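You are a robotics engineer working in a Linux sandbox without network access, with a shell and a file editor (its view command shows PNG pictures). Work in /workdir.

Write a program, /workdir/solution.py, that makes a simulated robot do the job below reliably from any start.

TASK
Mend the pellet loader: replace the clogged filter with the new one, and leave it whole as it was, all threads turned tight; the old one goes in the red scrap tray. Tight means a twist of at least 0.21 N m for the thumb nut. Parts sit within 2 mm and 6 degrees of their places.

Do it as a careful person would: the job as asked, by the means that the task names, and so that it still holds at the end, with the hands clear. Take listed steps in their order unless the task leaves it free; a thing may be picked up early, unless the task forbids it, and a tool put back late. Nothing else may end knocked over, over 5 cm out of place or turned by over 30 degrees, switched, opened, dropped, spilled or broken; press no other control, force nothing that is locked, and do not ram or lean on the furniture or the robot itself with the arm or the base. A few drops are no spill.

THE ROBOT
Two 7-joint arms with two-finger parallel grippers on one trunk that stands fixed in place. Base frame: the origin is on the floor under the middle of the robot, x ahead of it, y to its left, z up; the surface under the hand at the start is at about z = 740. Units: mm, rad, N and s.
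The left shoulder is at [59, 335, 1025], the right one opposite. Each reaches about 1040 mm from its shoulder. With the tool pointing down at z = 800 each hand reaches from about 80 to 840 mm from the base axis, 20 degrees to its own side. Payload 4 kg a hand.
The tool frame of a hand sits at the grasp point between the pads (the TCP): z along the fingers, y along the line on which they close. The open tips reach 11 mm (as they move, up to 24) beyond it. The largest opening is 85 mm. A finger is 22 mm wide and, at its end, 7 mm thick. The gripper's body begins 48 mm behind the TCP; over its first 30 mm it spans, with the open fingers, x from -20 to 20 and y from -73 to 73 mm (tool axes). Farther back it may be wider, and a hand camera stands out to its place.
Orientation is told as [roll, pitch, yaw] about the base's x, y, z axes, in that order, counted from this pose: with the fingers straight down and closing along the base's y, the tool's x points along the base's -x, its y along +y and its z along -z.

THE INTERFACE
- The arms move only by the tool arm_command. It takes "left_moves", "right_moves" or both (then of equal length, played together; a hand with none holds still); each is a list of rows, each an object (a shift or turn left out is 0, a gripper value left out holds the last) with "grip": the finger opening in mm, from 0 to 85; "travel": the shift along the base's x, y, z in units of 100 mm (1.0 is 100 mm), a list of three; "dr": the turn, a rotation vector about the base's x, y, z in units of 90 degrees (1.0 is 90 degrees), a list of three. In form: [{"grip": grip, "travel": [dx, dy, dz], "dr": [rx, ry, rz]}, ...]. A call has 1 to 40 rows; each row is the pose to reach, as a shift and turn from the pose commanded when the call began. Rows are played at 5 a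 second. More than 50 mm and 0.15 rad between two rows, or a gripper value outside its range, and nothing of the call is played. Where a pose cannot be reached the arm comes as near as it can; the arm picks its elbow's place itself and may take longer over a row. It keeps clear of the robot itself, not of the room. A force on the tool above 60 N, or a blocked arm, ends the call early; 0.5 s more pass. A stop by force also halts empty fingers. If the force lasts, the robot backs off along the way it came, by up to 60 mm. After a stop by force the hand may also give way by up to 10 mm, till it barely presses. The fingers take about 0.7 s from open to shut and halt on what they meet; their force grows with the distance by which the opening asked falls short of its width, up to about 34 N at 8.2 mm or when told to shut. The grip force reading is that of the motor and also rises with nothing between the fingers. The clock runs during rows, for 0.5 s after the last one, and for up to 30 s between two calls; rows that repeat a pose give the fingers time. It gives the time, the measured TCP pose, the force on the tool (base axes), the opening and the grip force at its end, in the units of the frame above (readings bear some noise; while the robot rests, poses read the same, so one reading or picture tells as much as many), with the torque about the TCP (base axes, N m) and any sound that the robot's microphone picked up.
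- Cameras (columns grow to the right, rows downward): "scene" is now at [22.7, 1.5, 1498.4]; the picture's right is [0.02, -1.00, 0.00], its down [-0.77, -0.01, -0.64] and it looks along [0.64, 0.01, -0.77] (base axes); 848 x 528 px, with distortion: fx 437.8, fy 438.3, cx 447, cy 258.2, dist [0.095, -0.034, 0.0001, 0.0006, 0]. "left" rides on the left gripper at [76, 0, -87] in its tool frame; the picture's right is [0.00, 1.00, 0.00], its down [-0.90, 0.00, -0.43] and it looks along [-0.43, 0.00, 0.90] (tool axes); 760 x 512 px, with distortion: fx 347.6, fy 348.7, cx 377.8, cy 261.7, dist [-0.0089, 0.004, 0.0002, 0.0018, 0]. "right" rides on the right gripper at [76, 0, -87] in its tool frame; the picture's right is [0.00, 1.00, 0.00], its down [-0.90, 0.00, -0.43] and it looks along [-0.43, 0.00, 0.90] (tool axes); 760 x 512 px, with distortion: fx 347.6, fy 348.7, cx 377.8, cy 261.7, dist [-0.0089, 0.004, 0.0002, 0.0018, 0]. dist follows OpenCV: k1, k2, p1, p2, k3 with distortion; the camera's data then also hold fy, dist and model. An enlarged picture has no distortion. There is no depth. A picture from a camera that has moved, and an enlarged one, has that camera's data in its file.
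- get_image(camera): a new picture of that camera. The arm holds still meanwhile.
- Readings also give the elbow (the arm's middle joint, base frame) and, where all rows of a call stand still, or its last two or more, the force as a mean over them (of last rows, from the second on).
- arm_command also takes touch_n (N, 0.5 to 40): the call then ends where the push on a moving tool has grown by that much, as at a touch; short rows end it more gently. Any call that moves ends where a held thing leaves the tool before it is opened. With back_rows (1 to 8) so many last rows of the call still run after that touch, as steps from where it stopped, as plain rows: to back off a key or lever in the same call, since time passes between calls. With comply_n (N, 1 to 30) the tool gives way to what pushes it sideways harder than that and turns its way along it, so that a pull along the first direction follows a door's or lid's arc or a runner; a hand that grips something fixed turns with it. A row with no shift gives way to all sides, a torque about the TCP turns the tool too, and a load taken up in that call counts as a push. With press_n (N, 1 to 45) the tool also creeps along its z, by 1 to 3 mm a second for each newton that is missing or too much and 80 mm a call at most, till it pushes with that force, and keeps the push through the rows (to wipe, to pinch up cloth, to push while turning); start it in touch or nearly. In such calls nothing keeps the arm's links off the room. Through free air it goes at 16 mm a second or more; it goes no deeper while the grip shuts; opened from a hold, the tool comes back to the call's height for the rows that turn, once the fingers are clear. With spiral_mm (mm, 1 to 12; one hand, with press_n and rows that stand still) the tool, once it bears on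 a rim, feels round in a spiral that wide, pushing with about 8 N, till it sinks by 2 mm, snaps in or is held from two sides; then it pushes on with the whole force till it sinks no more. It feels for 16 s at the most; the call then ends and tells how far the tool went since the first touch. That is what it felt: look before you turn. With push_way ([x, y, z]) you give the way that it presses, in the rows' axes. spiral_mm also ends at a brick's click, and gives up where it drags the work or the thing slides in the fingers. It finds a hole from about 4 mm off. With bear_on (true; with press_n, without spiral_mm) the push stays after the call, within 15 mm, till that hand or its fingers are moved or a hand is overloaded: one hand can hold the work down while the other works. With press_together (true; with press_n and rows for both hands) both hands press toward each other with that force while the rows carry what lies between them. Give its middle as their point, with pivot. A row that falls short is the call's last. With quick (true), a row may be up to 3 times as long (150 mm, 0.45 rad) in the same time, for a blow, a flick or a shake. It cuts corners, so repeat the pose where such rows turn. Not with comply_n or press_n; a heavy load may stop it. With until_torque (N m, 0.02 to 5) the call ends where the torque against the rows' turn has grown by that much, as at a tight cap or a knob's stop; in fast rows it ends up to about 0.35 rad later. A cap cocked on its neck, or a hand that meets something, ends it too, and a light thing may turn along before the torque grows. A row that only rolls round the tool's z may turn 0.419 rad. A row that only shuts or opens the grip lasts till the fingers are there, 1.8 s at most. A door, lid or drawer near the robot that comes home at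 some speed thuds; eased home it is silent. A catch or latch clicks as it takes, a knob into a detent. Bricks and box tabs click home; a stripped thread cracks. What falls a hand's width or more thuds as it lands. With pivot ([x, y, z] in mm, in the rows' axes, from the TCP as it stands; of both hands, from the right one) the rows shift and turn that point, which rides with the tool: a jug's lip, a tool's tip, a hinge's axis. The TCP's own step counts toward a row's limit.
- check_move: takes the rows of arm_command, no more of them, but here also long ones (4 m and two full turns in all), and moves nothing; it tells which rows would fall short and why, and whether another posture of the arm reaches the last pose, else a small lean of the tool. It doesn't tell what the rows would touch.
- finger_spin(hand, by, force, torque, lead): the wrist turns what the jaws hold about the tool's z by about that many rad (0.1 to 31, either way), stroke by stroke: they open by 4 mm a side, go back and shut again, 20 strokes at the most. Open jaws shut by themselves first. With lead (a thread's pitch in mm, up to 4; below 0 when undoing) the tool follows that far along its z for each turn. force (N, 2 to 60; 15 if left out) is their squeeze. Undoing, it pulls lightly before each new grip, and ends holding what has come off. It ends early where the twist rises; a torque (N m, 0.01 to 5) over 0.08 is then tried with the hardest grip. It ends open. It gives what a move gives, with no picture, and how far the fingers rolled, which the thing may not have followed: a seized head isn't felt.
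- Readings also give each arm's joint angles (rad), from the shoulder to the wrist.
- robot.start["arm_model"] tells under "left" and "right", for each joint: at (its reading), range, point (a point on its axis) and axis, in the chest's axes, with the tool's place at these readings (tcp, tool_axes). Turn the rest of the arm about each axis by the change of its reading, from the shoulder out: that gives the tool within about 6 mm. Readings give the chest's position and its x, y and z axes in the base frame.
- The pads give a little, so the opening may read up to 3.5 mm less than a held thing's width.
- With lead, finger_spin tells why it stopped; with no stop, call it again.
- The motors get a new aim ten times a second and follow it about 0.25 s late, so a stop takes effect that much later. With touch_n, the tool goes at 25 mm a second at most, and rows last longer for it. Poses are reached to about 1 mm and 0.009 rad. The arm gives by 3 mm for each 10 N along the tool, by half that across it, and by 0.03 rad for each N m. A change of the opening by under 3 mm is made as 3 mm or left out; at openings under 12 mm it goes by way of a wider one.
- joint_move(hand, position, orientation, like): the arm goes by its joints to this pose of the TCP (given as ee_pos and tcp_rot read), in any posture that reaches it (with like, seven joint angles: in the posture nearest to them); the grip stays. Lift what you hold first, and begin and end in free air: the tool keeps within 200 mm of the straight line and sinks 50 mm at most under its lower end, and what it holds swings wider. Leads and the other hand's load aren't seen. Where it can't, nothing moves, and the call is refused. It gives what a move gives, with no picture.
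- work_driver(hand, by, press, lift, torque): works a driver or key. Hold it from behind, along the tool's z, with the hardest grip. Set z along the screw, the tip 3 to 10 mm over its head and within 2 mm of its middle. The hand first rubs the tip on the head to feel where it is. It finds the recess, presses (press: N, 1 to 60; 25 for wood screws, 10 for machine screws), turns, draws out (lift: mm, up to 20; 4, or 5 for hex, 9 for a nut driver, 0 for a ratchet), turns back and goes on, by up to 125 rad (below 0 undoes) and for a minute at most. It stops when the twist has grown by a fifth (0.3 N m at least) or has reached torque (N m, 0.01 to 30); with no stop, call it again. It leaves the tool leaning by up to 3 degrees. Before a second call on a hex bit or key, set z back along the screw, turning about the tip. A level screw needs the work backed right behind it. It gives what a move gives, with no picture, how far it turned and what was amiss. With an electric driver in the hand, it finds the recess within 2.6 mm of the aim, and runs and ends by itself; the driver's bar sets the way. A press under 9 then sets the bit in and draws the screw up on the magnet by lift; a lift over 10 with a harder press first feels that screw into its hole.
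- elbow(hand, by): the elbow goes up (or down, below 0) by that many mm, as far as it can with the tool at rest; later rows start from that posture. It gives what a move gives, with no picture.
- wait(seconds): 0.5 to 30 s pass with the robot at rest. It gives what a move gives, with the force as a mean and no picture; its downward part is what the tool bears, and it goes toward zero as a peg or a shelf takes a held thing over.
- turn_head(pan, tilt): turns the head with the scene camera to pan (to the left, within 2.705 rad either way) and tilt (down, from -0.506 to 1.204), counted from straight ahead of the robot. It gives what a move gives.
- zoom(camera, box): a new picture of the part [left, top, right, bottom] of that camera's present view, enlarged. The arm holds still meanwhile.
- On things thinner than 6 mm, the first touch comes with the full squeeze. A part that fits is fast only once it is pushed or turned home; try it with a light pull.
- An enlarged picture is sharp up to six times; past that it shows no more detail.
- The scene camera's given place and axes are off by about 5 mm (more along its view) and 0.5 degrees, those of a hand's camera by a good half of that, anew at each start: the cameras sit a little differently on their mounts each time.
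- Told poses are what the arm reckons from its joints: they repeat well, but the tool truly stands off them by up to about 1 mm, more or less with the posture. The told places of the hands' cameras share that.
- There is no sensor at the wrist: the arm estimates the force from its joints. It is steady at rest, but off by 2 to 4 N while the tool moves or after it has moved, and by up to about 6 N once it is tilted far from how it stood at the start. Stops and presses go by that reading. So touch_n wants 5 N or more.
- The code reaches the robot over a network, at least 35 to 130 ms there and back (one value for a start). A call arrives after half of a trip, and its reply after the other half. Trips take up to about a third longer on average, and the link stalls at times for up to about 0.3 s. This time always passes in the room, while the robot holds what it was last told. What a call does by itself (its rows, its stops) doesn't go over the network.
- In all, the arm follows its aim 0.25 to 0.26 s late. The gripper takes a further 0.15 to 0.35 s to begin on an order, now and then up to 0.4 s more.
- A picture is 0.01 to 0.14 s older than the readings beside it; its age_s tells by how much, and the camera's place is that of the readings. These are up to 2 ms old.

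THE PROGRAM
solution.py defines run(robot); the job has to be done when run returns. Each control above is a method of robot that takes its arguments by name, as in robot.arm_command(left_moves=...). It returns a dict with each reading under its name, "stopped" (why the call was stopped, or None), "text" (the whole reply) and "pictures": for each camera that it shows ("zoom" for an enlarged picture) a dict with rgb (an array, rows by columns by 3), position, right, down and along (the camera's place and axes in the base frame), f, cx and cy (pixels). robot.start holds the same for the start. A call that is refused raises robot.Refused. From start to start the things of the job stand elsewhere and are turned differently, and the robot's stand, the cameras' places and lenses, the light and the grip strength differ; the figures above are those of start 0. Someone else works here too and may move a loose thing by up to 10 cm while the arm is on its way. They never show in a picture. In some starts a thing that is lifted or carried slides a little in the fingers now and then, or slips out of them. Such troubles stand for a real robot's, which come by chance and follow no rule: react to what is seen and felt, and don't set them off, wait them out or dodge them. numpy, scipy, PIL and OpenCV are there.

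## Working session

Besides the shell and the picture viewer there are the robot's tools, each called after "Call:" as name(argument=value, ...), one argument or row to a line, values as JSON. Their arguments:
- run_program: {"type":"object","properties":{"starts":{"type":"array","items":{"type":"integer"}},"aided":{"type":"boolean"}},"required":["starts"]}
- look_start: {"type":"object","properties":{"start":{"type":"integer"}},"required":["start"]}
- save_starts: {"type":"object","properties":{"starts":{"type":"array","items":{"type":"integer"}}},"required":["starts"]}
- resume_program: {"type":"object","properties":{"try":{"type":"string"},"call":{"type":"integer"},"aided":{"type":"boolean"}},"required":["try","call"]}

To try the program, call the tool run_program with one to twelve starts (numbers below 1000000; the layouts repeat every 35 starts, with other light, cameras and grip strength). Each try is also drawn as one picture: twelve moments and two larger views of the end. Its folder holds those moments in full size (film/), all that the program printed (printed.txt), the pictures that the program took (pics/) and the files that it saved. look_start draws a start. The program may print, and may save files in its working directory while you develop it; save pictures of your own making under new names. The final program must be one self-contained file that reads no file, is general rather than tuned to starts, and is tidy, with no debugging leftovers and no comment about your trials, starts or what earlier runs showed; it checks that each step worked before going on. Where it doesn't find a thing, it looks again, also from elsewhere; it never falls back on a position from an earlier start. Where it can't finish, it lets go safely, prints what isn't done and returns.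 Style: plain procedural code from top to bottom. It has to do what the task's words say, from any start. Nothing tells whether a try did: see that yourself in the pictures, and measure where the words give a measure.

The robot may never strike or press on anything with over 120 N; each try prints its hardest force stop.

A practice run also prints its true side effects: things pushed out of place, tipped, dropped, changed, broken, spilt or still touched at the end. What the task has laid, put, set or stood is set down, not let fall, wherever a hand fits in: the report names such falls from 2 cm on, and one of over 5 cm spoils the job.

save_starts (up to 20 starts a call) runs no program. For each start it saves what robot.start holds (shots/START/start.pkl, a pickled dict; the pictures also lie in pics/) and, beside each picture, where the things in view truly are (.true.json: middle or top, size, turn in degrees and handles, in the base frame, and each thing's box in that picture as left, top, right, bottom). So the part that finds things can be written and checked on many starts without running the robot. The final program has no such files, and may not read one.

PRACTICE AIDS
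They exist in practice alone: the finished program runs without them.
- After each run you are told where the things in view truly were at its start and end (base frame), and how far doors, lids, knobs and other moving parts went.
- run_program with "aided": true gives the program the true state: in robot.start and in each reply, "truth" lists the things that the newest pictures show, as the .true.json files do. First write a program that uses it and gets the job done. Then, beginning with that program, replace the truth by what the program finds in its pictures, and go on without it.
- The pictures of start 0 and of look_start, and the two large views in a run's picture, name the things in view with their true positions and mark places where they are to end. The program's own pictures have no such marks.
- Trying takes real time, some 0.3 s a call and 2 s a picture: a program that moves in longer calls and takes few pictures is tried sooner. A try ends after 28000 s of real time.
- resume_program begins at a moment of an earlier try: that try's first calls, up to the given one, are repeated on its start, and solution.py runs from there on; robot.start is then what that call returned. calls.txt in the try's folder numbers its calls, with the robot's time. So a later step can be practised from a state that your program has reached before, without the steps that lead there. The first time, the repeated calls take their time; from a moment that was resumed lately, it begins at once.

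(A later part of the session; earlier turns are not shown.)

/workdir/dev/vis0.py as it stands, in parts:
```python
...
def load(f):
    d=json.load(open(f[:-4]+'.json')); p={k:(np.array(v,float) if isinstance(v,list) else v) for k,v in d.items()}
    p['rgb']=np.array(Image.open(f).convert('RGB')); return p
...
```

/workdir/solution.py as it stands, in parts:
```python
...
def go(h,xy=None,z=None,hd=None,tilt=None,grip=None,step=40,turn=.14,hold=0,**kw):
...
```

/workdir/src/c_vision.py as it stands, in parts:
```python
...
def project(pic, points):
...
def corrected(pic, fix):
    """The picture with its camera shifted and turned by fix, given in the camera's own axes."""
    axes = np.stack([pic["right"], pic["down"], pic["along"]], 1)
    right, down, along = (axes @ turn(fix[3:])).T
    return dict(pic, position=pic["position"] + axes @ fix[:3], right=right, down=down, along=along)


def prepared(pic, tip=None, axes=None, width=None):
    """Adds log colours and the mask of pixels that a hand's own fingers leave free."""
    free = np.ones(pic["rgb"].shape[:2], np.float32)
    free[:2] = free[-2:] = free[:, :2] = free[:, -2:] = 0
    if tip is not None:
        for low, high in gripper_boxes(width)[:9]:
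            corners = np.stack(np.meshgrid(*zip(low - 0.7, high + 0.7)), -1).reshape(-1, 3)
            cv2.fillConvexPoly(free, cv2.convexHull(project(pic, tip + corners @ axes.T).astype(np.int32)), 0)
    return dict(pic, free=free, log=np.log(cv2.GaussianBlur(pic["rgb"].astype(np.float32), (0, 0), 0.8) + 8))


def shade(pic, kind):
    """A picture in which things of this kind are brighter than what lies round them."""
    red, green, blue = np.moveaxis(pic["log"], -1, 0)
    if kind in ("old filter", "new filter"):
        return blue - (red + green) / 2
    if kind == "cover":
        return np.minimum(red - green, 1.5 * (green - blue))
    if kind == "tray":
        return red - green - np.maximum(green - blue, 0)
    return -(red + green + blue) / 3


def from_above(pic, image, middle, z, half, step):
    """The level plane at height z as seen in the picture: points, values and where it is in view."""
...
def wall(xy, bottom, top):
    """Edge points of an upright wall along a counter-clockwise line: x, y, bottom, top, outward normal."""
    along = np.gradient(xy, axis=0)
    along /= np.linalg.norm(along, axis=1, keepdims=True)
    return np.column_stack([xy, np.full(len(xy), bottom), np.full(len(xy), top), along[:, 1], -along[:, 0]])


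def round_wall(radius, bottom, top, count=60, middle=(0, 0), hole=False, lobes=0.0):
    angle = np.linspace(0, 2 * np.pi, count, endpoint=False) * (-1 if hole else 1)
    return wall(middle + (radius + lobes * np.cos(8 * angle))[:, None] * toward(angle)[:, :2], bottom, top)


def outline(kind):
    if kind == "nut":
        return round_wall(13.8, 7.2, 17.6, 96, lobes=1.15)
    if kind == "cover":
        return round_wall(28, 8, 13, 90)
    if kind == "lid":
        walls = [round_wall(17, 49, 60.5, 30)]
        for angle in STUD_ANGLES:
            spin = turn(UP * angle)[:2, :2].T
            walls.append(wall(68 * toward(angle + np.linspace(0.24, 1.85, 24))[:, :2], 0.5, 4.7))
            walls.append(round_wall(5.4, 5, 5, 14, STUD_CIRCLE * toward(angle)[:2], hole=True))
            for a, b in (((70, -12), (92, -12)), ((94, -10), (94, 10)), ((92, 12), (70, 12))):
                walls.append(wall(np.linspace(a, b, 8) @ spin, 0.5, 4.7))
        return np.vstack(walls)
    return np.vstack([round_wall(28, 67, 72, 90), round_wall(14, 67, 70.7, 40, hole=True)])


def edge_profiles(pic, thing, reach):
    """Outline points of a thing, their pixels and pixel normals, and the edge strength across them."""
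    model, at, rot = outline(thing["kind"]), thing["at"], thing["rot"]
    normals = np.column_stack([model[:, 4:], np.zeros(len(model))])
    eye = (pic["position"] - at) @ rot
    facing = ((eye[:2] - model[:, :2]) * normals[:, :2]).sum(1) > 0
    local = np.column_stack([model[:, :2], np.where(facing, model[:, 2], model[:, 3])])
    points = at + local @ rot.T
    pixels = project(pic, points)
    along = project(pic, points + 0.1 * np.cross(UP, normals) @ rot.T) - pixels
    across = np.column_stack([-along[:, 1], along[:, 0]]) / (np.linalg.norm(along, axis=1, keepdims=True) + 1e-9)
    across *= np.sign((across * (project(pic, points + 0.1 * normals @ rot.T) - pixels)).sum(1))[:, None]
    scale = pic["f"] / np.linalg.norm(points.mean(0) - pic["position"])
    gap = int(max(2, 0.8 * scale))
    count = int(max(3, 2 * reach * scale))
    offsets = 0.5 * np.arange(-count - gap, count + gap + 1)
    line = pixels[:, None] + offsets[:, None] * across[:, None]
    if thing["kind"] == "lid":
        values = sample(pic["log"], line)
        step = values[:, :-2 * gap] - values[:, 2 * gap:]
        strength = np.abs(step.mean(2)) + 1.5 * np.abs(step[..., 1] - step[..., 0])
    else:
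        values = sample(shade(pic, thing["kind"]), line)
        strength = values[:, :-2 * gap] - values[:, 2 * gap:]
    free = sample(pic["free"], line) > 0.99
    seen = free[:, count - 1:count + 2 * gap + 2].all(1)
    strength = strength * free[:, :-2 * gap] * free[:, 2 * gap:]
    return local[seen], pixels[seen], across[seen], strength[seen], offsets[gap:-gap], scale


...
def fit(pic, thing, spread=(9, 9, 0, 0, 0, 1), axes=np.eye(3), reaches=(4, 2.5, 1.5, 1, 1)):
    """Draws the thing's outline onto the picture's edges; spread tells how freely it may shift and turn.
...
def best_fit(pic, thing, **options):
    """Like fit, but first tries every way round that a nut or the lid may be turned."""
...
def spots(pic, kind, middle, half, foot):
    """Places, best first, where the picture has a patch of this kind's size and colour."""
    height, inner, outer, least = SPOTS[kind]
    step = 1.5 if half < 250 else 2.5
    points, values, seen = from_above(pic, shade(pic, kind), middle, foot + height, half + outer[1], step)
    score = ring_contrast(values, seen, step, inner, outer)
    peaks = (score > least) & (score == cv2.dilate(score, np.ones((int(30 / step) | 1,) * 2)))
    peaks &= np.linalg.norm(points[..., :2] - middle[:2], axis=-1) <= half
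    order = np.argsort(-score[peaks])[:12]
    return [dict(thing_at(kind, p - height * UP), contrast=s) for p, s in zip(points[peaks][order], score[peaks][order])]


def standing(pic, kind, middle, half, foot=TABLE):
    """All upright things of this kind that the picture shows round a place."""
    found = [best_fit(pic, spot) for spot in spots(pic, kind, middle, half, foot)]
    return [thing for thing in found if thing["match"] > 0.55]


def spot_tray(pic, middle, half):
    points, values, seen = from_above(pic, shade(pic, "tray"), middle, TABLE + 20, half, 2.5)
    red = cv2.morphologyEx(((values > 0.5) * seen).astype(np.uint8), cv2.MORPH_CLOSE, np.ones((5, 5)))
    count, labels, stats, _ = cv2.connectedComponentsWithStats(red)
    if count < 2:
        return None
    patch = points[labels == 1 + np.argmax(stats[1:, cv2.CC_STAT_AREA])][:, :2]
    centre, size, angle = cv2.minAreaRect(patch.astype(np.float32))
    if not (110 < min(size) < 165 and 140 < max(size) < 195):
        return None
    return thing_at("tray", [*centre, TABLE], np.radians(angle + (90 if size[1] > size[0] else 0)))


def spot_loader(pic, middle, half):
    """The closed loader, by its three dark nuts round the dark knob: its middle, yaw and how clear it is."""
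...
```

View /workdir/pics/m.png

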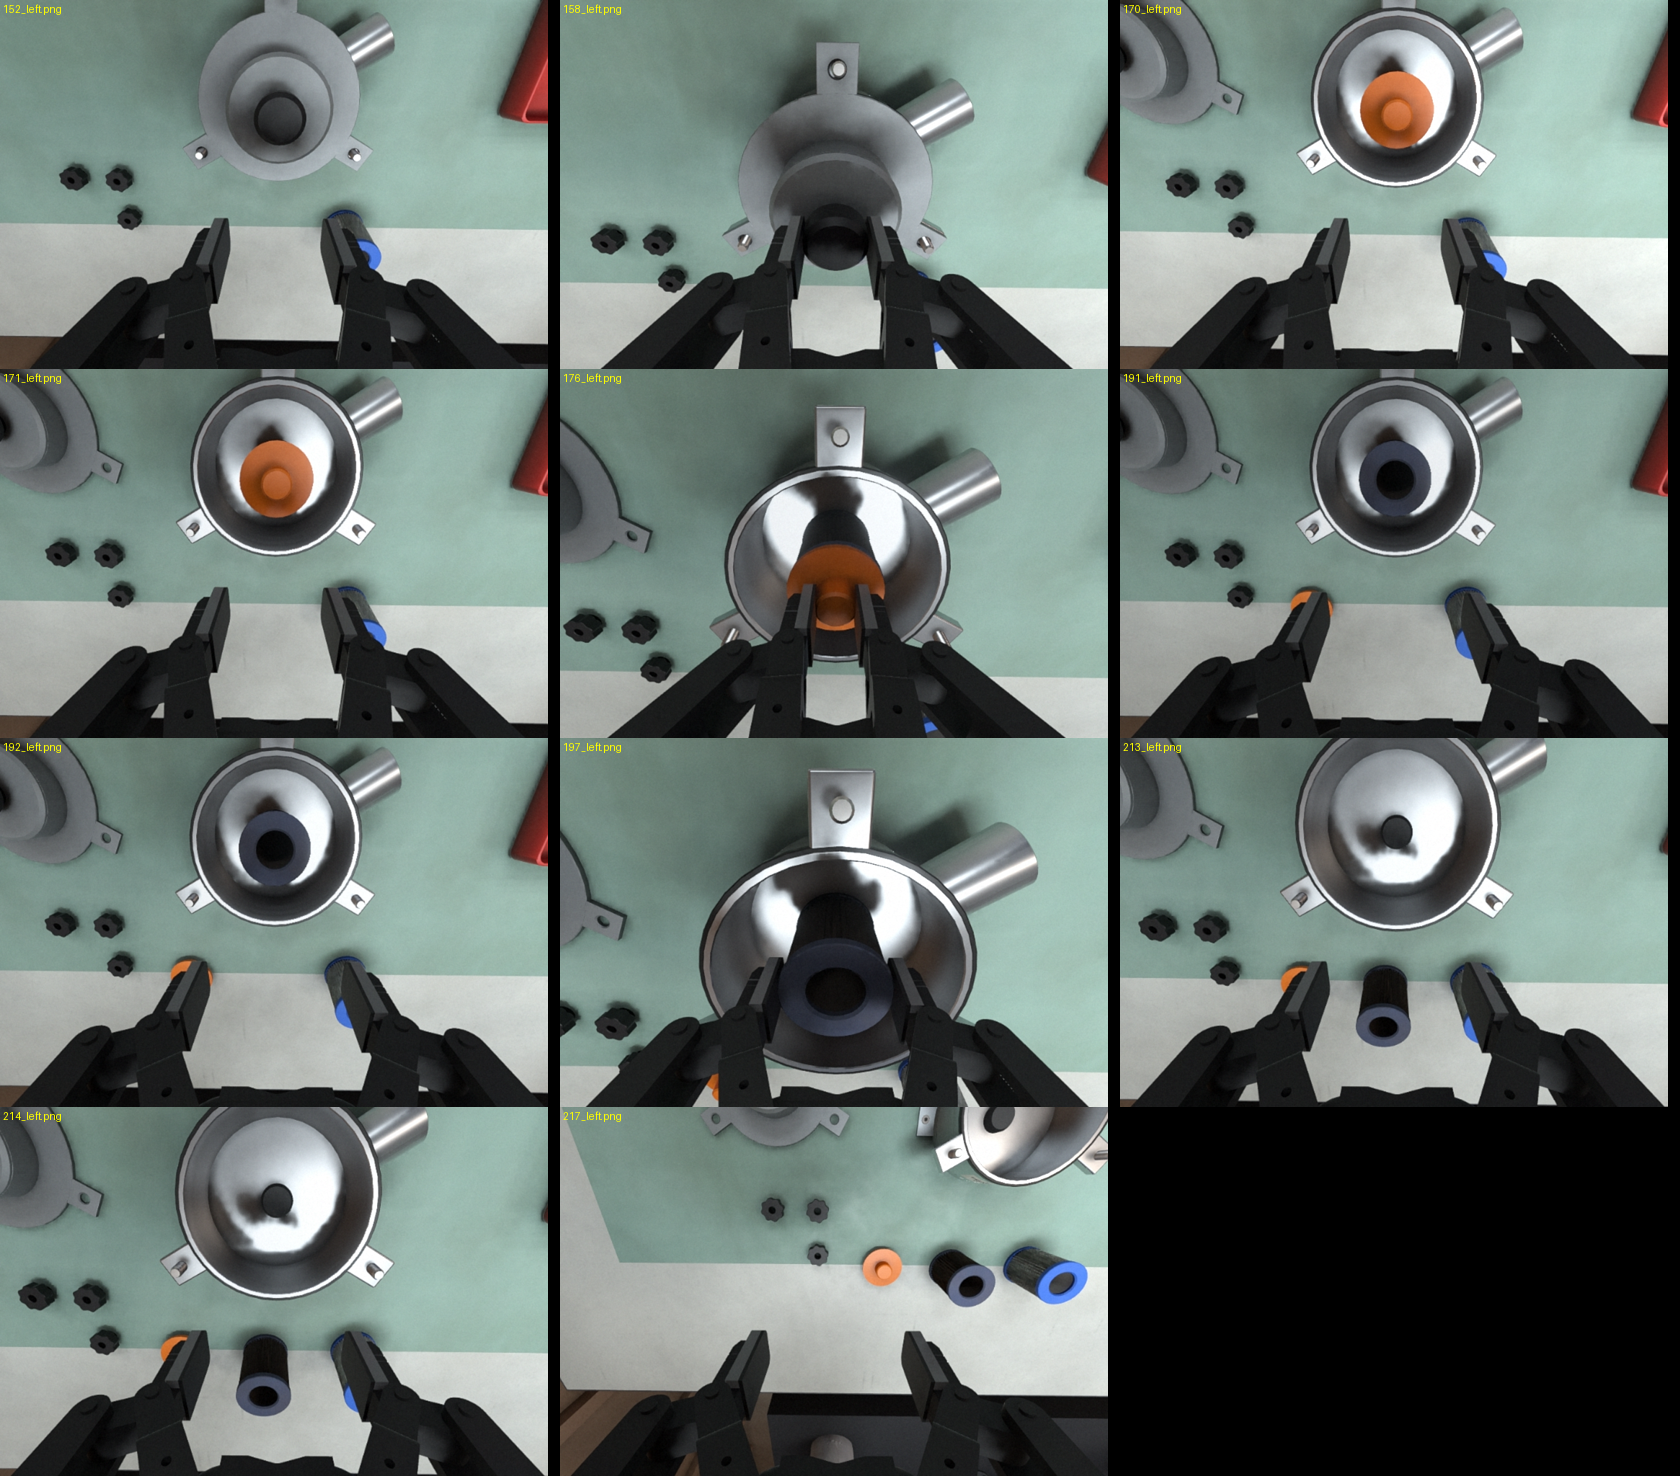

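```bash
cd /workdir && cat > src/a_head.py <<'EOF'
"""Changes the filter of the pellet loader.

The thumb nuts, the lid and the filter cover come off and are parked on the table, the clogged
filter goes into the scrap tray, the new one goes in, and everything is put back and tightened.

A hand's state is [x, y, z, heading, tilt]: the pinch point between the pads, the direction in
which its camera stands out, and how far the fingers lean that way. A thing's pose is the middle
of its foot ("at") and its rotation ("rot"). Units: mm, rad, N.
"""
import cv2
import numpy as np
from scipy.optimize import least_squares
from scipy.spatial.transform import Rotation

TABLE = 740.0
UP = np.array([0.0, 0.0, 1.0])
DOWN = np.diag([-1.0, 1.0, -1.0])

SHOULDER = {"left": np.array([60.0, 330.0, 1025.0]), "right": np.array([60.0, -330.0, 1025.0])}
REACH = 712.0           # shoulder to wrist, with the elbow still a little bent
WRIST = 326.0           # wrist to pinch point
PINCH = 16.7            # pinch point beyond the TCP

STUD_CIRCLE = 80.0
STUD_ANGLES = np.radians([0, 120, 240])
STUD_TOP = TABLE + 95
THREAD = 7.5            # how far a nut rises before it is free
RISE_PER_RAD = 1.25 / (2 * np.pi)
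TIGHT = 0.21            # N m
NUTS = ["nut 1", "nut 2", "nut 3"]


def toward(angle):
    return np.stack([np.cos(angle), np.sin(angle), 0 * angle], -1)


def circle_of(angles, distance, *size):
    return [(distance * np.cos(angle), distance * np.sin(angle), *size) for angle in angles]


# hold: height of the pinch point over the foot; seat: height of the foot in the loader; entry: height of
# the foot as it meets spigot, bore or stud; solids: upright cylinders (x, y, radius, bottom, top).
FILTER = dict(height=72, width=55, hold=57, seat=TABLE + 14, entry=TABLE + 27, solids=[(0, 0, 28, 0, 72)])
PARTS = {
    "nut": dict(height=18, width=29.5, hold=13, seat=TABLE + 85, entry=STUD_TOP, solids=[(0, 0, 15, 0, 18)]),
    "lid": dict(height=63, width=34, hold=52, seat=TABLE + 80, entry=STUD_TOP,
                solids=[(0, 0, 68, 0, 5), (0, 0, 37, 5, 38), (0, 0, 17, 38, 63)]
                + circle_of(STUD_ANGLES, STUD_CIRCLE, 18, 0, 5)),
    "cover": dict(height=29, width=22, hold=24, seat=TABLE + 78, entry=TABLE + 86,
                  solids=[(0, 0, 28, 0, 13), (0, 0, 11, 13, 29)]),
    "old filter": FILTER,
    "new filter": FILTER,
    "tray": dict(height=35, solids=[(x, y, 38, 0, 35) for x in (-44, 0, 44) for y in (-29, 29)]),
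    "housing": dict(solids=[(0, 0, 14, 0, 27), (45, -78, 22, 0, 65), (56, -97, 22, 0, 65)]
                    + circle_of(np.radians(np.arange(0, 360, 12)), 66, 6, 0, 80)
                    + circle_of(STUD_ANGLES, STUD_CIRCLE, 18, 0, 80) + circle_of(STUD_ANGLES, STUD_CIRCLE, 4, 80, 95)),
}

world = {}      # the robot, its last reply and the state of each hand
things = {}     # where everything is believed to be
homes = {}      # where each part belongs


class Setback(Exception):
    """A step did not work, and may be tried again."""


def turn(vector):
    return Rotation.from_rotvec(vector).as_matrix()


def wrap(angle, period=2 * np.pi):
    return (angle + period / 2) % period - period / 2


def yaw_of(rot):
    return np.arctan2(rot[1, 0], rot[0, 0])


def apart(a, b):
    return np.linalg.norm(np.asarray(a)[..., :2] - np.asarray(b)[..., :2], axis=-1)


def thing_at(kind, at, yaw=0.0):
    return {"kind": kind, "at": np.array(at, float), "rot": turn(UP * yaw)}


def tool_axes(state):
    return Rotation.from_euler("yz", [state[4], state[3] + np.pi]).as_matrix() @ DOWN


def gripper_boxes(width):
    """Fingers, links, body, wrist and camera as boxes (low corner, high corner) in tool axes from the pinch point."""
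    half = width / 2
    tip = np.sqrt(57.5 ** 2 - (half - 5.5) ** 2) - 33 - PINCH
    side = [((-11, half, tip - 10), (11, half + 8, tip)),
            ((-12, half, tip - 40), (12, half + 14, tip - 10)),
            ((-15, half, tip - 60), (15, half + 32, tip - 40)),
            ((-20, min(half, 25), -93), (20, min(half + 36, 73), tip - 60))]
    other = [((a[0], -b[1], a[2]), (b[0], -a[1], b[2])) for a, b in side]
    return np.array(side + other + [((-20, -40, -93), (20, 40, -65)), ((-45, -45, -140), (45, 45, -93)),
                                    ((55, -20, -140), (100, 20, -93))], float)


def obstacles(*without):
    """Upright cylinders (x, y, radius, top) for everything known."""
    rows = []
    for name, thing in things.items():
        for x, y, radius, _, top in PARTS[thing["kind"]]["solids"] * (name not in without):
            point = thing["at"] + thing["rot"] @ [x, y, top]
            rows.append([point[0], point[1], radius, point[2]])
    return np.array(rows).reshape(-1, 4)


def gaps(points, cylinders):
    """For each point and each cylinder: the level gap between them and the point's height over its top."""
    return apart(points[:, None], cylinders) - cylinders[:, 2], points[:, 2:] - cylinders[:, 3]
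EOF
cat > src/b_motion.py <<'EOF'


# ---------------------------------------------------------------- moving

def reading(hand, name):
    return np.array(world["reply"][f"{hand}_{name}"], float)


def outward(hand, place):
    return np.arctan2(place[1] - SHOULDER[hand][1], place[0] - SHOULDER[hand][0])


def in_reach(hand, state):
    return 330 < np.linalg.norm(state[:3] - WRIST * tool_axes(state)[:, 2] - SHOULDER[hand]) < REACH


def raised(state, by):
    return state + [0, 0, by, 0, 0]


def tool_pose(hand):
    """The pinch point and the tool's axes as measured."""
    axes = Rotation.from_euler("xyz", reading(hand, "tcp_rot")).as_matrix() @ DOWN
    return reading(hand, "ee_pos") + PINCH * axes[:, 2], axes


def measured(hand):
    point, axes = tool_pose(hand)
    out = outward(hand, point)
    return np.array([*point, out + wrap(np.arctan2(axes[0, 1], -axes[1, 1]) - out), np.arcsin(axes[2, 0])])


def take_measured(hand):
    """Takes the measured pose as the commanded one, as it is in free air and after a stop."""
    world[hand].update(state=measured(hand), aim=tool_pose(hand))


def play(hand, states, grip=None, quick=False):
    """Leads the hand through these states, one row each."""
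    arm = world[hand]
    for first in range(0, len(states), 40):
        point, axes = arm["aim"]
        rows, spin = [], np.zeros(3)
        for state in states[first:first + 40]:
            new = tool_axes(state)
            short = Rotation.from_matrix(new @ axes.T).as_rotvec()
            long = short * (1 - 2 * np.pi / (np.linalg.norm(short) + 1e-9))
            spin = long if np.linalg.norm(long - spin) < np.linalg.norm(short - spin) else short
            shift = state[:3] - point - PINCH * (new[:, 2] - axes[:, 2])
            rows.append({"travel": (shift / 100).tolist(), "dr": (spin / (np.pi / 2)).tolist()})
            arm.update(state=np.array(state), aim=(state[:3].copy(), new))
        if grip is not None:
            rows[0]["grip"] = float(grip)
        world["reply"] = world["robot"].arm_command(**{hand + "_moves": rows}, quick=quick)
        remark(hand)  #D
        stopped = world["reply"]["stopped"]
        if stopped:
            take_measured(hand)
        if arm["held"] and reading(hand, "grip_width") < PARTS[arm["held"]["kind"]]["width"] / 2:
            name = put_away(hand)
            things[name]["lost"] = True
            raise Setback(f"the {name} slipped out of the fingers")
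        if stopped:
            raise Setback(stopped)


def line(start, goal, step=40.0, spin=0.14):
    count = max(1, int(np.ceil(max(np.linalg.norm((goal - start)[:3]) / step, np.linalg.norm((goal - start)[3:]) / spin))))
    return [start + (goal - start) * k / count for k in range(1, count + 1)]


def move(hand, goal, step=40.0, grip=None):
    play(hand, line(world[hand]["state"], goal, step), grip)


def set_grip(hand, width):
    play(hand, [world[hand]["state"]], width)


def settle(hand, goal):
    """In free air: makes sure that the hand has come to the goal."""
    for _ in range(3):
        if np.linalg.norm((measured(hand) - goal) * [1, 1, 1, 80, 80]) < 2:
            return
        log("settle", measured(hand) - goal)  #D
        take_measured(hand)
        move(hand, goal)


def body_points(width, held=None):
    """Points on a hand and on what it holds, in tool axes from the pinch point."""
    parts = [np.stack(np.meshgrid(*[np.linspace(a, b, 2 + int((b - a) / 16)) for a, b in zip(low, high)]), -1).reshape(-1, 3)
             for low, high in gripper_boxes(width)]
    for x, y, radius, bottom, _ in PARTS[held["kind"]]["solids"] if held else []:
        for share in (0.4, 1):
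            ring = [x, y, bottom] + share * radius * toward(np.radians(np.arange(0, 360, 15)))
            parts.append(held["at"] + ring @ held["rot"].T)
    return np.vstack(parts)


def travel(hand, goal, grip=None):
    """Takes the hand to the goal, over whatever lies between; a load goes no higher than it has to."""
    arm = world[hand]
    start, held = arm["state"], arm["held"]
    step, margin, over = (20, 14, 8) if held else (40, 22, 15)
    body = body_points(max(reading(hand, "grip_width"), grip or 0), held)
    cylinders = obstacles(held["name"] if held else None)
    way = np.array([start] + line(start, goal, step))
    for state in way[1:-1] if held else []:
        state[2] = TABLE
    for state in way:
        points = state[:3] + body @ tool_axes(state).T
        level, height = gaps(points, cylinders)
        state[2] += max(0, TABLE + 36 - points[:, 2].min(), over - height[level < margin].min(initial=over))
    z = np.pad(way[:, 2], 1, "edge")
    z = np.max([z[:-2], z[1:-1], z[2:]], 0)
    way[:, 2] = np.minimum(np.maximum.accumulate(z), np.maximum.accumulate(z[::-1])[::-1])
    if way[0, 2] > start[2] + 3:
        move(hand, way[0], 1.2 * step)
    corners = [arm["state"], *way[1:], way[-1]]
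    rows = [state for a, b in zip(corners, corners[1:]) for state in line(a, b, 44, 0.141)]
    play(hand, rows + line(way[-1], goal, step) + [goal], grip)
    settle(hand, goal)


def rest_state(hand):
    return np.array([400, 1.35 * SHOULDER[hand][1], TABLE + 260, 0, 0])


def unfold(hand):
    """Brings the arm aside by its joints, into a posture that leaves the wrist room to turn both ways."""
    state = rest_state(hand)
    axes = tool_axes(state)
    world["reply"] = world["robot"].joint_move(
        hand=hand, position=(state[:3] - PINCH * axes[:, 2]).tolist(),
        orientation=Rotation.from_matrix(axes @ DOWN).as_euler("xyz").tolist(), like=[0, 0.3, 0, 1.5, 0, 1.3, 0])
    take_measured(hand)


def use(hand):
    """Gets the other arm out of this one's way."""
    other = "right" if hand == "left" else "left"
    if apart(world[other]["state"], rest_state(other)) > 30:
        travel(other, rest_state(other))


def held_pose(hand):
    point, axes = tool_pose(hand)
    held = world[hand]["held"]
    return dict(held, at=point + axes @ held["at"], rot=axes @ held["rot"])


def hold(hand, name, thing):
    """Notes that the hand holds this thing, in this pose."""
    point, axes = tool_pose(hand)
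    world[hand]["held"] = dict(kind=thing["kind"], name=name, at=(thing["at"] - point) @ axes, rot=axes.T @ thing["rot"])


def put_away(hand):
    """Notes that what the hand held stays where it is now."""
    pose = held_pose(hand)
    things[pose["name"]] = thing_at(pose["kind"], pose["at"], yaw_of(pose["rot"]))
    world[hand]["held"] = None
    return pose["name"]


def carrying_state(hand, foot, heading):
    """The state in which the held thing stands upright with its foot at this point."""
    held = world[hand]["held"]
    state = np.array([*foot, heading, np.arctan2(held["rot"][0, 2], -held["rot"][2, 2])])
    state[:3] -= tool_axes(state) @ held["at"]
    return state
EOF
python3 - <<'EOF'
s=open('/workdir/src/c_vision.py').read()
s=s.replace('''def prepared(pic, tip=None, axes=None, width=None):''','''def prepared(pic, point=None, axes=None, width=None):''')
s=s.replace("    if tip is not None:\n","    if point is not None:\n").replace("project(pic, tip + corners","project(pic, point + corners")
s=s.replace('''    return np.vstack([round_wall(28, 67, 72, 90), round_wall(14, 67, 70.7, 40, hole=True)])
''','''    if kind == "tray":
        corners = np.array([(75, -60), (75, 60), (-75, 60), (-75, -60), (75, -60)])
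        return np.vstack([wall(np.linspace(a, b, 30)[3:-3], 0, 35) for a, b in zip(corners, corners[1:])])
    walls = [round_wall(28, 67, 72, 90), round_wall(14, 67, 70.7, 40, hole=True)]
    return np.vstack(walls + [round_wall(28, 0, np.nan, 90)] * (kind == "new filter"))
''')
s=s.replace('''    local = np.column_stack([model[:, :2], np.where(facing, model[:, 2], model[:, 3])])
''','''    local = np.column_stack([model[:, :2], np.where(facing, model[:, 2], model[:, 3])])
    normals, local = normals[np.isfinite(local[:, 2])], local[np.isfinite(local[:, 2])]
''')
a=s.index('def standing('); b=s.index('def spot_tray')
s=s[:a]+s[b:]
s=s.replace('''    if not (110 < min(size) < 165 and 140 < max(size) < 195):
        return None
''','''    if not (80 < min(size) < 170 and 110 < max(size) < 200):
        return None
''')
s=s.replace('''np.linalg.norm(points[..., :2] - middle[:2], axis=-1) <= half''','apart(points, middle) <= half')
open('/workdir/src/c_vision.py','w').write(s)
EOF
cat > src/d_look.py <<'EOF'


# ---------------------------------------------------------------- looking

def look(camera):
    pic = world["robot"].get_image(camera=camera)["pictures"][camera]
    if camera == "scene":
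        keep(camera, pic)  #D
        return prepared(pic)
    keep(camera, pic)  #D
    return prepared(corrected(pic, world[camera]["fix"]), *tool_pose(camera), reading(camera, "grip_width"))


def view(hand, place):
    """A picture straight down onto a place from well above, or from as near to it as the hand gets."""
    use(hand)
    heading = outward(hand, place)
    state = np.array([place[0], place[1], TABLE + 210, heading, 0.4])
    state[:3] -= 70 * toward(heading)
    while not in_reach(hand, state) and apart(state, SHOULDER[hand]) > 400:
        state += [*(-15 * toward(heading)), 0, 0.02]
    travel(hand, state, 85)
    return look(hand)


def overview(pan=0.0, tilt=0.88):
    """A picture from the head, with both arms out of its way."""
    use("left")
    use("right")
    world["robot"].turn_head(pan=pan, tilt=tilt)
    return look("scene")


def hidden(pic, thing, cylinders):
    """Whether one of these cylinders stands in the thing's place or in the line of sight to it."""
    top = thing["at"] + (PARTS[thing["kind"]]["height"] - 5) * UP
    way = pic["position"] - top
    level, height = gaps(top + np.outer(np.arange(0, 150, 4), way / np.linalg.norm(way)), cylinders)
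    return bool(((level < 0) & (height < 0)).any())


def sight(name, pic, half, foot=None, least=0.55):
    """The upright thing of this name, if the picture shows it within half of its believed place."""
    thing = things[name]
    foot, cylinders = thing["at"][2] if foot is None else foot, obstacles(name, "tray")
    found = []
    for spot in spots(pic, thing["kind"], thing["at"], half, foot):
        if not hidden(pic, spot, cylinders):
            seen = best_fit(pic, dict(spot, rot=turn(UP * yaw_of(thing["rot"]))), spread=(9, 9, 2, 0, 0, 1))
            log("  sight", name, seen["at"], seen["match"], spot["contrast"])  #D
            if seen["match"] > least:
                found.append(seen)
    if not found:
        return None
    seen = min(found, key=lambda t: apart(t["at"], thing["at"]))
    seen["at"] = seen["at"] + (seen["at"] - pic["position"]) * (foot - seen["at"][2]) / (seen["at"] - pic["position"])[2]
    return fit(pic, seen, reaches=(1.5, 1))


def nearer_hand(place):
    return "left" if apart(place, SHOULDER["left"]) < max(800, apart(place, SHOULDER["right"])) else "right"


def search(name):
    """Looks for a thing round the place where it was last believed to be, then all over the table."""
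    last = things[name]["at"]
    for shift in [(0, 0), (-130, 0), (0, 160), (0, -160), (130, 0), None]:
        if shift is None:
            guess = sight(name, overview(), 500, TABLE, 0.38)
            if guess is None:
                break
            last, shift = guess["at"], (0, 0)
            things[name] = guess
        place = last + [*shift, 0]
        pic = view(nearer_hand(place), place)
        for foot in (TABLE, PARTS[things[name]["kind"]]["seat"]):
            seen = sight(name, pic, 260, foot)
            if seen and (foot == TABLE or apart(seen["at"], homes[name]["at"]) < 10):
                things[name] = seen
                return
    raise Setback(f"the {name} is nowhere to be seen")


def place_loader(middle, yaw):
    things["housing"] = thing_at("housing", [middle[0], middle[1], TABLE], yaw)
    for name in ("lid", "cover", "old filter", "new filter"):
        homes[name] = thing_at(name, [middle[0], middle[1], PARTS[name]["seat"]], yaw)
    for name, angle in zip(NUTS, STUD_ANGLES):
        homes[name] = thing_at("nut", things["housing"]["at"] + STUD_CIRCLE * toward(yaw + angle), yaw)
        homes[name]["at"][2] = PARTS["nut"]["seat"]
    things.update({name: dict(home) for name, home in homes.items() if name != "new filter"})


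def find_loader():
    """Spots the loader from the head and makes sure of it with the left hand's camera."""
    for pan, tilt in [(0, 0.88), (0.35, 0.8), (-0.35, 0.8), (0, 1.1)]:
        middle, yaw, clear = spot_loader(overview(pan, tilt), np.array([620.0, 0, 0]), 480)
        log("loader", middle, yaw, clear)  #D
        if clear > 0.3:
            middle, yaw, clear = spot_loader(view("left", middle), middle, 170)
            log("loader", middle, yaw, clear)  #D
            if clear > 0.4:
                return place_loader(middle, yaw)
    raise Setback("the loader is nowhere to be seen")


def find_spares():
    """Finds the scrap tray and the new filter."""
    middle = np.array([620.0, 0, TABLE])
    for pan, tilt in [(0, 0.88), (0.35, 0.8), (-0.35, 0.8), (0, 1.1)]:
        pic = overview(pan, tilt)
        tray = spot_tray(pic, middle, 560)
        if tray and "tray" not in things:
            things["tray"] = tray
        if "new filter" not in things:
            found = [best_fit(pic, spot) for spot in spots(pic, "new filter", middle, 480, TABLE)]
            log("new", [(t["at"], t["match"]) for t in found])  #D
            if found and max(t["match"] for t in found) > 0.36:
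                things["new filter"] = max(found, key=lambda t: t["match"])
        if "tray" in things and "new filter" in things:
            return
    raise Setback("the scrap tray or the new filter is nowhere to be seen")


def calibrate():
    """Sees the nuts from several sides, which tells how the left camera sits and where the loader truly is."""
    near = min((homes[name]["at"] for name in NUTS), key=lambda at: apart(at, SHOULDER["left"]))
    shots, middle, head = [], things["housing"]["at"], 12.5 * UP
    world["left"]["fix"] = np.zeros(6)
    for offset, height in [(0, 125), (-1.9, 80), (0, 65), (1.9, 80)]:
        travel("left", np.array([*(near + height * UP), outward("left", near) + offset, 0]), 70)
        shots.append((look("left"), tool_pose("left"), reading("left", "grip_width")))
    guess = np.array([0, 0, 0, 0, 0, 0, middle[0], middle[1], yaw_of(things["housing"]["rot"])])
    for half, depth in ((14, 8), (5, 1)):
        sightings = []
        for pic, pose, width in shots:
            better = prepared(corrected(pic, guess[:6]), *pose, width)
            for name, angle in zip(NUTS, STUD_ANGLES):
                for spot in spots(better, "nut", homes[name]["at"], half, PARTS["nut"]["seat"])[:1]:
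                    seen = best_fit(better, spot, spread=(9, 9, depth, 0, 0, 1))
                    log("  cal", name, seen["at"], seen["match"])  #D
                    if seen["match"] > 0.45:
                        sightings.append((pic, angle, project(better, seen["at"] + head)))
        if len(sightings) < 5:
            raise Setback("the nuts are not clearly seen")

        def misfit(x):
            foot = np.array([x[6], x[7], PARTS["nut"]["seat"]])
            errors = [project(corrected(pic, x[:6]), foot + STUD_CIRCLE * toward(x[8] + angle) + head) - pixel
                      for pic, angle, pixel in sightings]
            return np.concatenate(errors + [x[:6] / [4, 4, 6, 0.008, 0.008, 0.008]])

        result = least_squares(misfit, guess, loss="soft_l1", x_scale=[1, 1, 1, 0.01, 0.01, 0.01, 1, 1, 0.01])
        guess = result.x
        log("calibrated", guess, len(sightings), np.abs(result.fun[:-6]).mean())  #D
        place_loader(guess[6:8], guess[8])
    if np.median(np.abs(result.fun)) > 1.5:
        raise Setback("the views of the nuts do not agree")
    world["left"]["fix"] = guess[:6]


def check_hold(hand):
    """Looks at the held thing to see whether it has slid or turned in the fingers."""
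    pic, pose = look(hand), held_pose(hand)
    heading = measured(hand)[3]
    seen = fit(pic, pose, spread=(3, 0.3, 2, 0, 0.04, 0.1), axes=turn(UP * heading), reaches=(3, 2, 1.5, 1, 1))
    log("hold", pose["name"], (seen["at"] - pose["at"]) @ turn(UP * heading), Rotation.from_matrix(turn(-UP * heading) @ seen["rot"] @ pose["rot"].T @ turn(UP * heading)).as_rotvec(), seen["match"], seen["at"])  #D
    if seen["match"] < 0.5:
        raise Setback(f"the {pose['name']} has shifted in the fingers")
    hold(hand, pose["name"], seen)
EOF
cat > src/e_task.py <<'EOF'


# ---------------------------------------------------------------- taking and setting down

TILTS = (0, 0.1, 0.2, 0.28, 0.35, 0.45, 0.55, 0.65, 0.75)
HOVER = 45.0


def opening(kind):
    return PARTS[kind]["width"] + 20


def pinch_state(thing, heading, tilt):
    return np.array([*(thing["at"] + PARTS[thing["kind"]]["hold"] * UP), heading, tilt])


def pose_costs(hand, name, thing, headings, tilt):
    """How awkward each heading is for having the fingers round the thing; infinite where they cannot be."""
    body, cylinders = body_points(opening(thing["kind"])), obstacles(name)
    cylinders = cylinders[apart(cylinders, thing["at"]) < 220]
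    rise = max(HOVER, STUD_TOP + 10 - thing["at"][2] if apart(thing["at"], things["housing"]["at"]) < 60 else 0)
    costs = np.full(len(headings), np.inf)
    for k, heading in enumerate(headings):
        state, askew = pinch_state(thing, heading, tilt), abs(wrap(heading - outward(hand, thing["at"])))
        if askew < 2.2 - 1.5 * tilt and in_reach(hand, state) and in_reach(hand, raised(state, rise)):
            points = state[:3] + body @ tool_axes(state).T
            level, height = gaps(points, cylinders)
            room = level[height < 1.5].min(initial=16)
            if room > 1 and points[:, 2].min() > TABLE + 1:
                costs[k] = 2 * tilt + 0.3 * askew + (16 - room) / 6
    return costs


def plan(hand, name, target=None, tilts=TILTS):
    """The best heading and tilt to take a thing with, so that it can also be put at the target."""
    thing, best = things[name], (np.inf, None)
    headings = outward(hand, thing["at"]) + np.arange(-2.1, 2.2, 0.15)
    for tilt in tilts:
        if 2 * tilt > best[0]:
            break
        costs = pose_costs(hand, name, thing, headings, tilt)
        if target and np.isfinite(costs).any():
            there = pose_costs(hand, name, target, headings + wrap(yaw_of(target["rot"] @ thing["rot"].T)), tilt)
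            costs += there if thing["kind"] in ("lid", "cover") else there.min()
        if costs.min() < best[0]:
            best = (costs.min(), (headings[np.argmin(costs)], tilt))
    return best[1]


def hover_and_see(hand, name, heading, tilt):
    """Goes over a thing and looks at it; tells whether it stands where it was believed to."""
    thing = things[name]
    use(hand)
    travel(hand, raised(pinch_state(thing, heading, tilt), HOVER), opening(thing["kind"]))
    pic = look(hand)
    seen = sight(name, pic, 30) or (sight(name, pic, 150, TABLE) if thing["at"][2] < TABLE + 5 else None)
    if seen is None:
        things[name] = dict(thing, lost=True)
        return False
    log("seen", name, seen["at"], yaw_of(seen["rot"]), seen["match"])  #D
    if hand == "left" or thing["at"][2] < TABLE + 5:
        things[name] = seen
    return apart(seen["at"], thing["at"]) < 12


def take(hand, name, choose):
    """Grips a thing with the heading and tilt that choose gives; it is looked at twice on the way."""
    part = PARTS[things[name]["kind"]]
    for _ in range(8):
        if things[name].get("lost"):
            search(name)
        stance = choose()
        if stance is None:
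            return False
        if not hover_and_see(hand, name, *stance):
            continue
        thing = things[name]
        state = pinch_state(thing, *stance)
        play(hand, [raised(state, HOVER - 5)] + line(raised(state, HOVER - 5), state, 15) + [state])
        if measured(hand)[2] > state[2] + 3:
            raise Setback(f"the fingers met something on their way round the {name}")
        seen = fit(look(hand), thing, spread=(9, 9, 1 if hand == "left" else 5, 0, 0, 0.2))
        log("between", name, seen["at"] - thing["at"], seen["match"])  #D
        if seen["match"] > 0.4 and apart(seen["at"], thing["at"]) < 6:
            set_grip(hand, 0)
            if abs(reading(hand, "grip_width") - part["width"]) < 4:
                hold(hand, name, thing)
                world[hand]["held"]["at"][1] = 0
                return True
            set_grip(hand, opening(thing["kind"]))
    raise Setback(f"the {name} could not be gripped")


def let_go(hand):
    """Takes the load off the held thing, opens and draws up."""
    state, kind = world[hand]["state"].copy(), world[hand]["held"]["kind"]
    state[2] = measured(hand)[2] - 0.5
    move(hand, state)
    put_away(hand)
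    set_grip(hand, opening(kind))
    move(hand, raised(state, HOVER), 25)


def free_spot(hand, near):
    """The free place on the table for the held thing that is nearest to a point and well within reach."""
    held, loader = world[hand]["held"], things["housing"]["at"]
    radius = max(np.hypot(x, y) + r for x, y, r, _, _ in PARTS[held["kind"]]["solids"])
    x, y = np.meshgrid(np.arange(-300, 100 - radius, 10), np.arange(-400, 450, 10))
    places = loader + np.column_stack([x.ravel(), y.ravel(), 0 * x.ravel()])
    level, height = gaps(places, obstacles(held["name"]))
    room = (level - radius - np.where(height < -32, 65, 45)).min(1)
    beyond = np.maximum(np.abs(apart(places, SHOULDER["left"]) - 510) - 170, apart(places, SHOULDER[hand]) - 760)
    return places[np.argmin(apart(places, near) + 20 * np.maximum(-room, 0) + 20 * np.maximum(beyond, 0))]


def carrying_heading(hand, foot, wanted):
    """The heading nearest to the wanted one with which the hand can bring its load to this point."""
    out = outward(hand, foot)
    for askew in np.clip(wrap(wanted - out), -1.5, 1.5) * np.linspace(1, 0, 8):
        if in_reach(hand, raised(carrying_state(hand, foot, out + askew), 36)):
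            break
    return out + askew


def set_down(hand, foot, heading):
    """Lowers the held thing till it bears, and lets go."""
    state = carrying_state(hand, foot, heading)
    for depth in range(4, 24, 4):
        play(hand, line(world[hand]["state"], raised(state, 8), 15) * (depth == 4)
             + line(raised(state, 12 - depth), raised(state, -depth), 5))
        if measured(hand)[2] > state[2] - depth + 1.8:
            break
    log("set down", held_pose(hand)["at"])  #D
    name = world[hand]["held"]["name"]
    if held_pose(hand)["at"][2] > foot[2] + 14:
        raise Setback(f"something is under the {name}")
    let_go(hand)
    things[name]["at"][2] = foot[2]
    seen = sight(name, look(hand), 30)
    things[name] = seen or dict(things[name], lost=True)


def park(hand):
    """Sets the held thing down on a free place nearby."""
    state = world[hand]["state"]
    foot = free_spot(hand, state)
    heading = carrying_heading(hand, foot, outward(hand, foot) if world[hand]["held"]["kind"] == "nut" else state[3])
    travel(hand, carrying_state(hand, foot + 36 * UP, heading))
    set_down(hand, foot, heading)


def fetch(hand, name, target, tilts=TILTS):
    """Takes a thing so that it can be put at the target; if that cannot be done at once, it is first brought nearer."""
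    for _ in range(3):
        if take(hand, name, lambda: plan(hand, name, target, tilts)):
            return
        helper = hand if plan(hand, name) else "right" if hand == "left" else "left"
        if not take(helper, name, lambda: plan(helper, name)):
            break
        park(helper)
    raise Setback(f"there is no way to get the fingers round the {name}")


def on_table(name):
    if things[name].get("lost"):
        search(name)
    return things[name]["at"][2] < TABLE + 5


def lower_into_place(name, heading, holds=lambda state: True):
    """Brings the held part over its place and lowers it, trying a little to each side where it bears too early."""
    home, part = homes[name], PARTS[homes[name]["kind"]]
    over = np.array([*home["at"][:2], part["entry"]])
    travel("left", carrying_state("left", over + UP * max(10, STUD_TOP + 8 - part["entry"]), heading))
    shifts = [np.zeros(3)] + [r * toward(a) for r, n in ((2, 6), (4, 10)) for a in np.linspace(0, 2 * np.pi, n, endpoint=False)]
    for shift in shifts:
        check_hold("left")
        if name == "lid":
            heading = measured("left")[3] + wrap(yaw_of(home["rot"] @ held_pose("left")["rot"].T), 2 * np.pi / 3)
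        state = carrying_state("left", over + shift, heading)
        if not in_reach("left", raised(state, -10)):
            break
        move("left", raised(state, 4), 15)
        state -= (measured("left") - raised(state, 4)) * [0.7, 0.7, 0, 0.7, 0]
        move("left", raised(state, -5.5), 3.5)
        log("try", name, shift, held_pose("left")["at"] - over, reading("left", "contact_force"))  #D
        if home["kind"] == "nut":
            if held_pose("left")["at"][2] < part["entry"] - 1.1 and holds(state):
                return
        elif held_pose("left")["at"][2] < part["entry"] - 2.7:
            move("left", raised(state, part["seat"] - part["entry"] - 4), 4)
            log("seated", name, held_pose("left")["at"] - home["at"])  #D
            if held_pose("left")["at"][2] < part["seat"] + 3:
                return
        move("left", raised(world["left"]["state"], state[2] + 8 - world["left"]["state"][2]), 10)
    raise Setback(f"the {name} does not go into its place")


# ---------------------------------------------------------------- thumb nuts

def nut_stance(name):
    """How the hand works a nut: its heading, its tilt, and the two headings between which it can turn."""
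    stud = homes[name]["at"]
    out = outward("left", stud)
    for tilt, sweep in ((0, 2.4), (0.15, 0.85), (0.25, 0.85), (0.35, 0.85)):
        if in_reach("left", np.array([stud[0], stud[1], STUD_TOP + 18, out + sweep, tilt])):
            break
    radial = stud - things["housing"]["at"]
    return out + np.clip(wrap(np.arctan2(radial[1], radial[0]) - out, np.pi), -sweep, sweep), tilt, out - sweep, out + sweep


def swing(heading, rise=0.0):
    """Turns the left hand about the upright axis of the nut; rise lifts or presses it meanwhile."""
    arm = world["left"]
    start, tilted = arm["state"], abs(arm["state"][4]) > 0.01
    states = line(raised(start, rise / 2), start + [0, 0, rise, heading - start[3], 0], spin=0.25 if tilted else 0.4)
    if arm["held"]:
        for state in states:
            state[:3] += (tool_axes(start) - tool_axes(state)) @ arm["held"]["at"]
    play("left", [raised(start, rise / 2)] + states, quick=tilted)


def regrip(name, risen, heading):
    """Opens, turns to this heading and shuts on the nut, which stands that far over its seat."""
    state = pinch_state(homes[name], world["left"]["state"][3], nut_stance(name)[1])
    if reading("left", "grip_width") < 34:
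        set_grip("left", 39)
    move("left", raised(state, risen), grip=39)
    swing(heading)
    set_grip("left", 0)
    if abs(reading("left", "grip_width") - PARTS["nut"]["width"]) > 4:
        things[name] = dict(things[name], lost=True)
        raise Setback(f"the {name} is not on its stud")


def roll(name, risen, rounds):
    """Spins a loose nut by circling the open pads round its rim; rounds above zero undo it."""
    heading, tilt = nut_stance(name)[:2]
    set_grip("left", 39)
    move("left", raised(pinch_state(homes[name], world["left"]["state"][3], tilt), risen))
    swing(heading)
    set_grip("left", 35)
    state, axes = world["left"]["state"], turn(UP * heading)
    corners = [state + [*(axes @ [x, -y * np.sign(rounds), 0]), 0, 0] for x, y in ((10, 9.5), (-10, 9.5), (-10, -9.5), (10, -9.5))]
    play("left", corners * abs(rounds) + [state, state])


def nut_rise(name, expected):
    """How far over its seat the camera sees the nut between the open fingers, or None."""
    pic, heading = look("left"), world["left"]["state"][3]
    found = [best_fit(pic, dict(homes[name], at=homes[name]["at"] + z * UP), spread=(0.3, 1, 5, 0, 0, 1), axes=turn(UP * heading))
             for z in (expected - 2, expected + 2)]
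    seen = max(found, key=lambda t: t["match"])
    log("rise", name, expected, seen["at"] - homes[name]["at"], seen["match"])  #D
    return seen["at"][2] - homes[name]["at"][2] if seen["match"] > 0.45 else None


def unscrew(name):
    """Undoes a nut and ends holding it just over its stud."""
    heading, tilt, low, high = nut_stance(name)
    risen = things[name].get("risen")
    if risen is None:
        if not hover_and_see("left", name, heading, tilt):
            raise Setback(f"the {name} is not on its stud")
        homes[name] = thing_at("nut", things[name]["at"])
        move("left", pinch_state(homes[name], heading, tilt), 15)
        regrip(name, 0, (low + high) / 2 - 0.85)
        things[name]["risen"] = 0
        swing((low + high) / 2 + 0.85)
        log("loose", reading("left", "ft_torque"))  #D
        roll(name, 0.5, 14)
        risen = np.clip(nut_rise(name, 5.5) or 5.5, 0, THREAD)
    else:
        travel("left", raised(pinch_state(homes[name], heading, tilt), HOVER), 39)
    for _ in range(int(1.3 * THREAD / RISE_PER_RAD / (high - low)) + 2):
        things[name]["risen"] = risen
        regrip(name, risen, low)
        before = measured("left")[2]
        swing(high, 5)
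        risen = min(risen + RISE_PER_RAD * (high - low), THREAD)
        log("stroke", risen, measured("left")[2] - before, reading("left", "contact_force"), reading("left", "grip_width"))  #D
        if measured("left")[2] > before + 3.2:
            foot = homes[name]["at"] + UP * (THREAD - RISE_PER_RAD * (high - low) / 2 + measured("left")[2] - before)
            hold("left", name, thing_at("nut", foot))
            move("left", raised(world["left"]["state"], 5))
            if measured("left")[2] > before + 7:
                return
            world["left"]["held"] = None
    raise Setback(f"the {name} does not come off")


def start_thread(name, state):
    """Turns the nut that has sunk onto its stud, and tells by a light pull whether the thread has taken."""
    low = nut_stance(name)[2]
    swing(max(low, state[3] - 3))
    before, pressed = measured("left")[2], world["left"]["state"]
    move("left", raised(pressed, before + 4.5 - pressed[2]))
    log("pull", name, held_pose("left")["at"] - homes[name]["at"], measured("left")[2] - before, reading("left", "contact_force"))  #D
    if measured("left")[2] < before + 2.5:
        return True
    move("left", raised(world["left"]["state"], 6))
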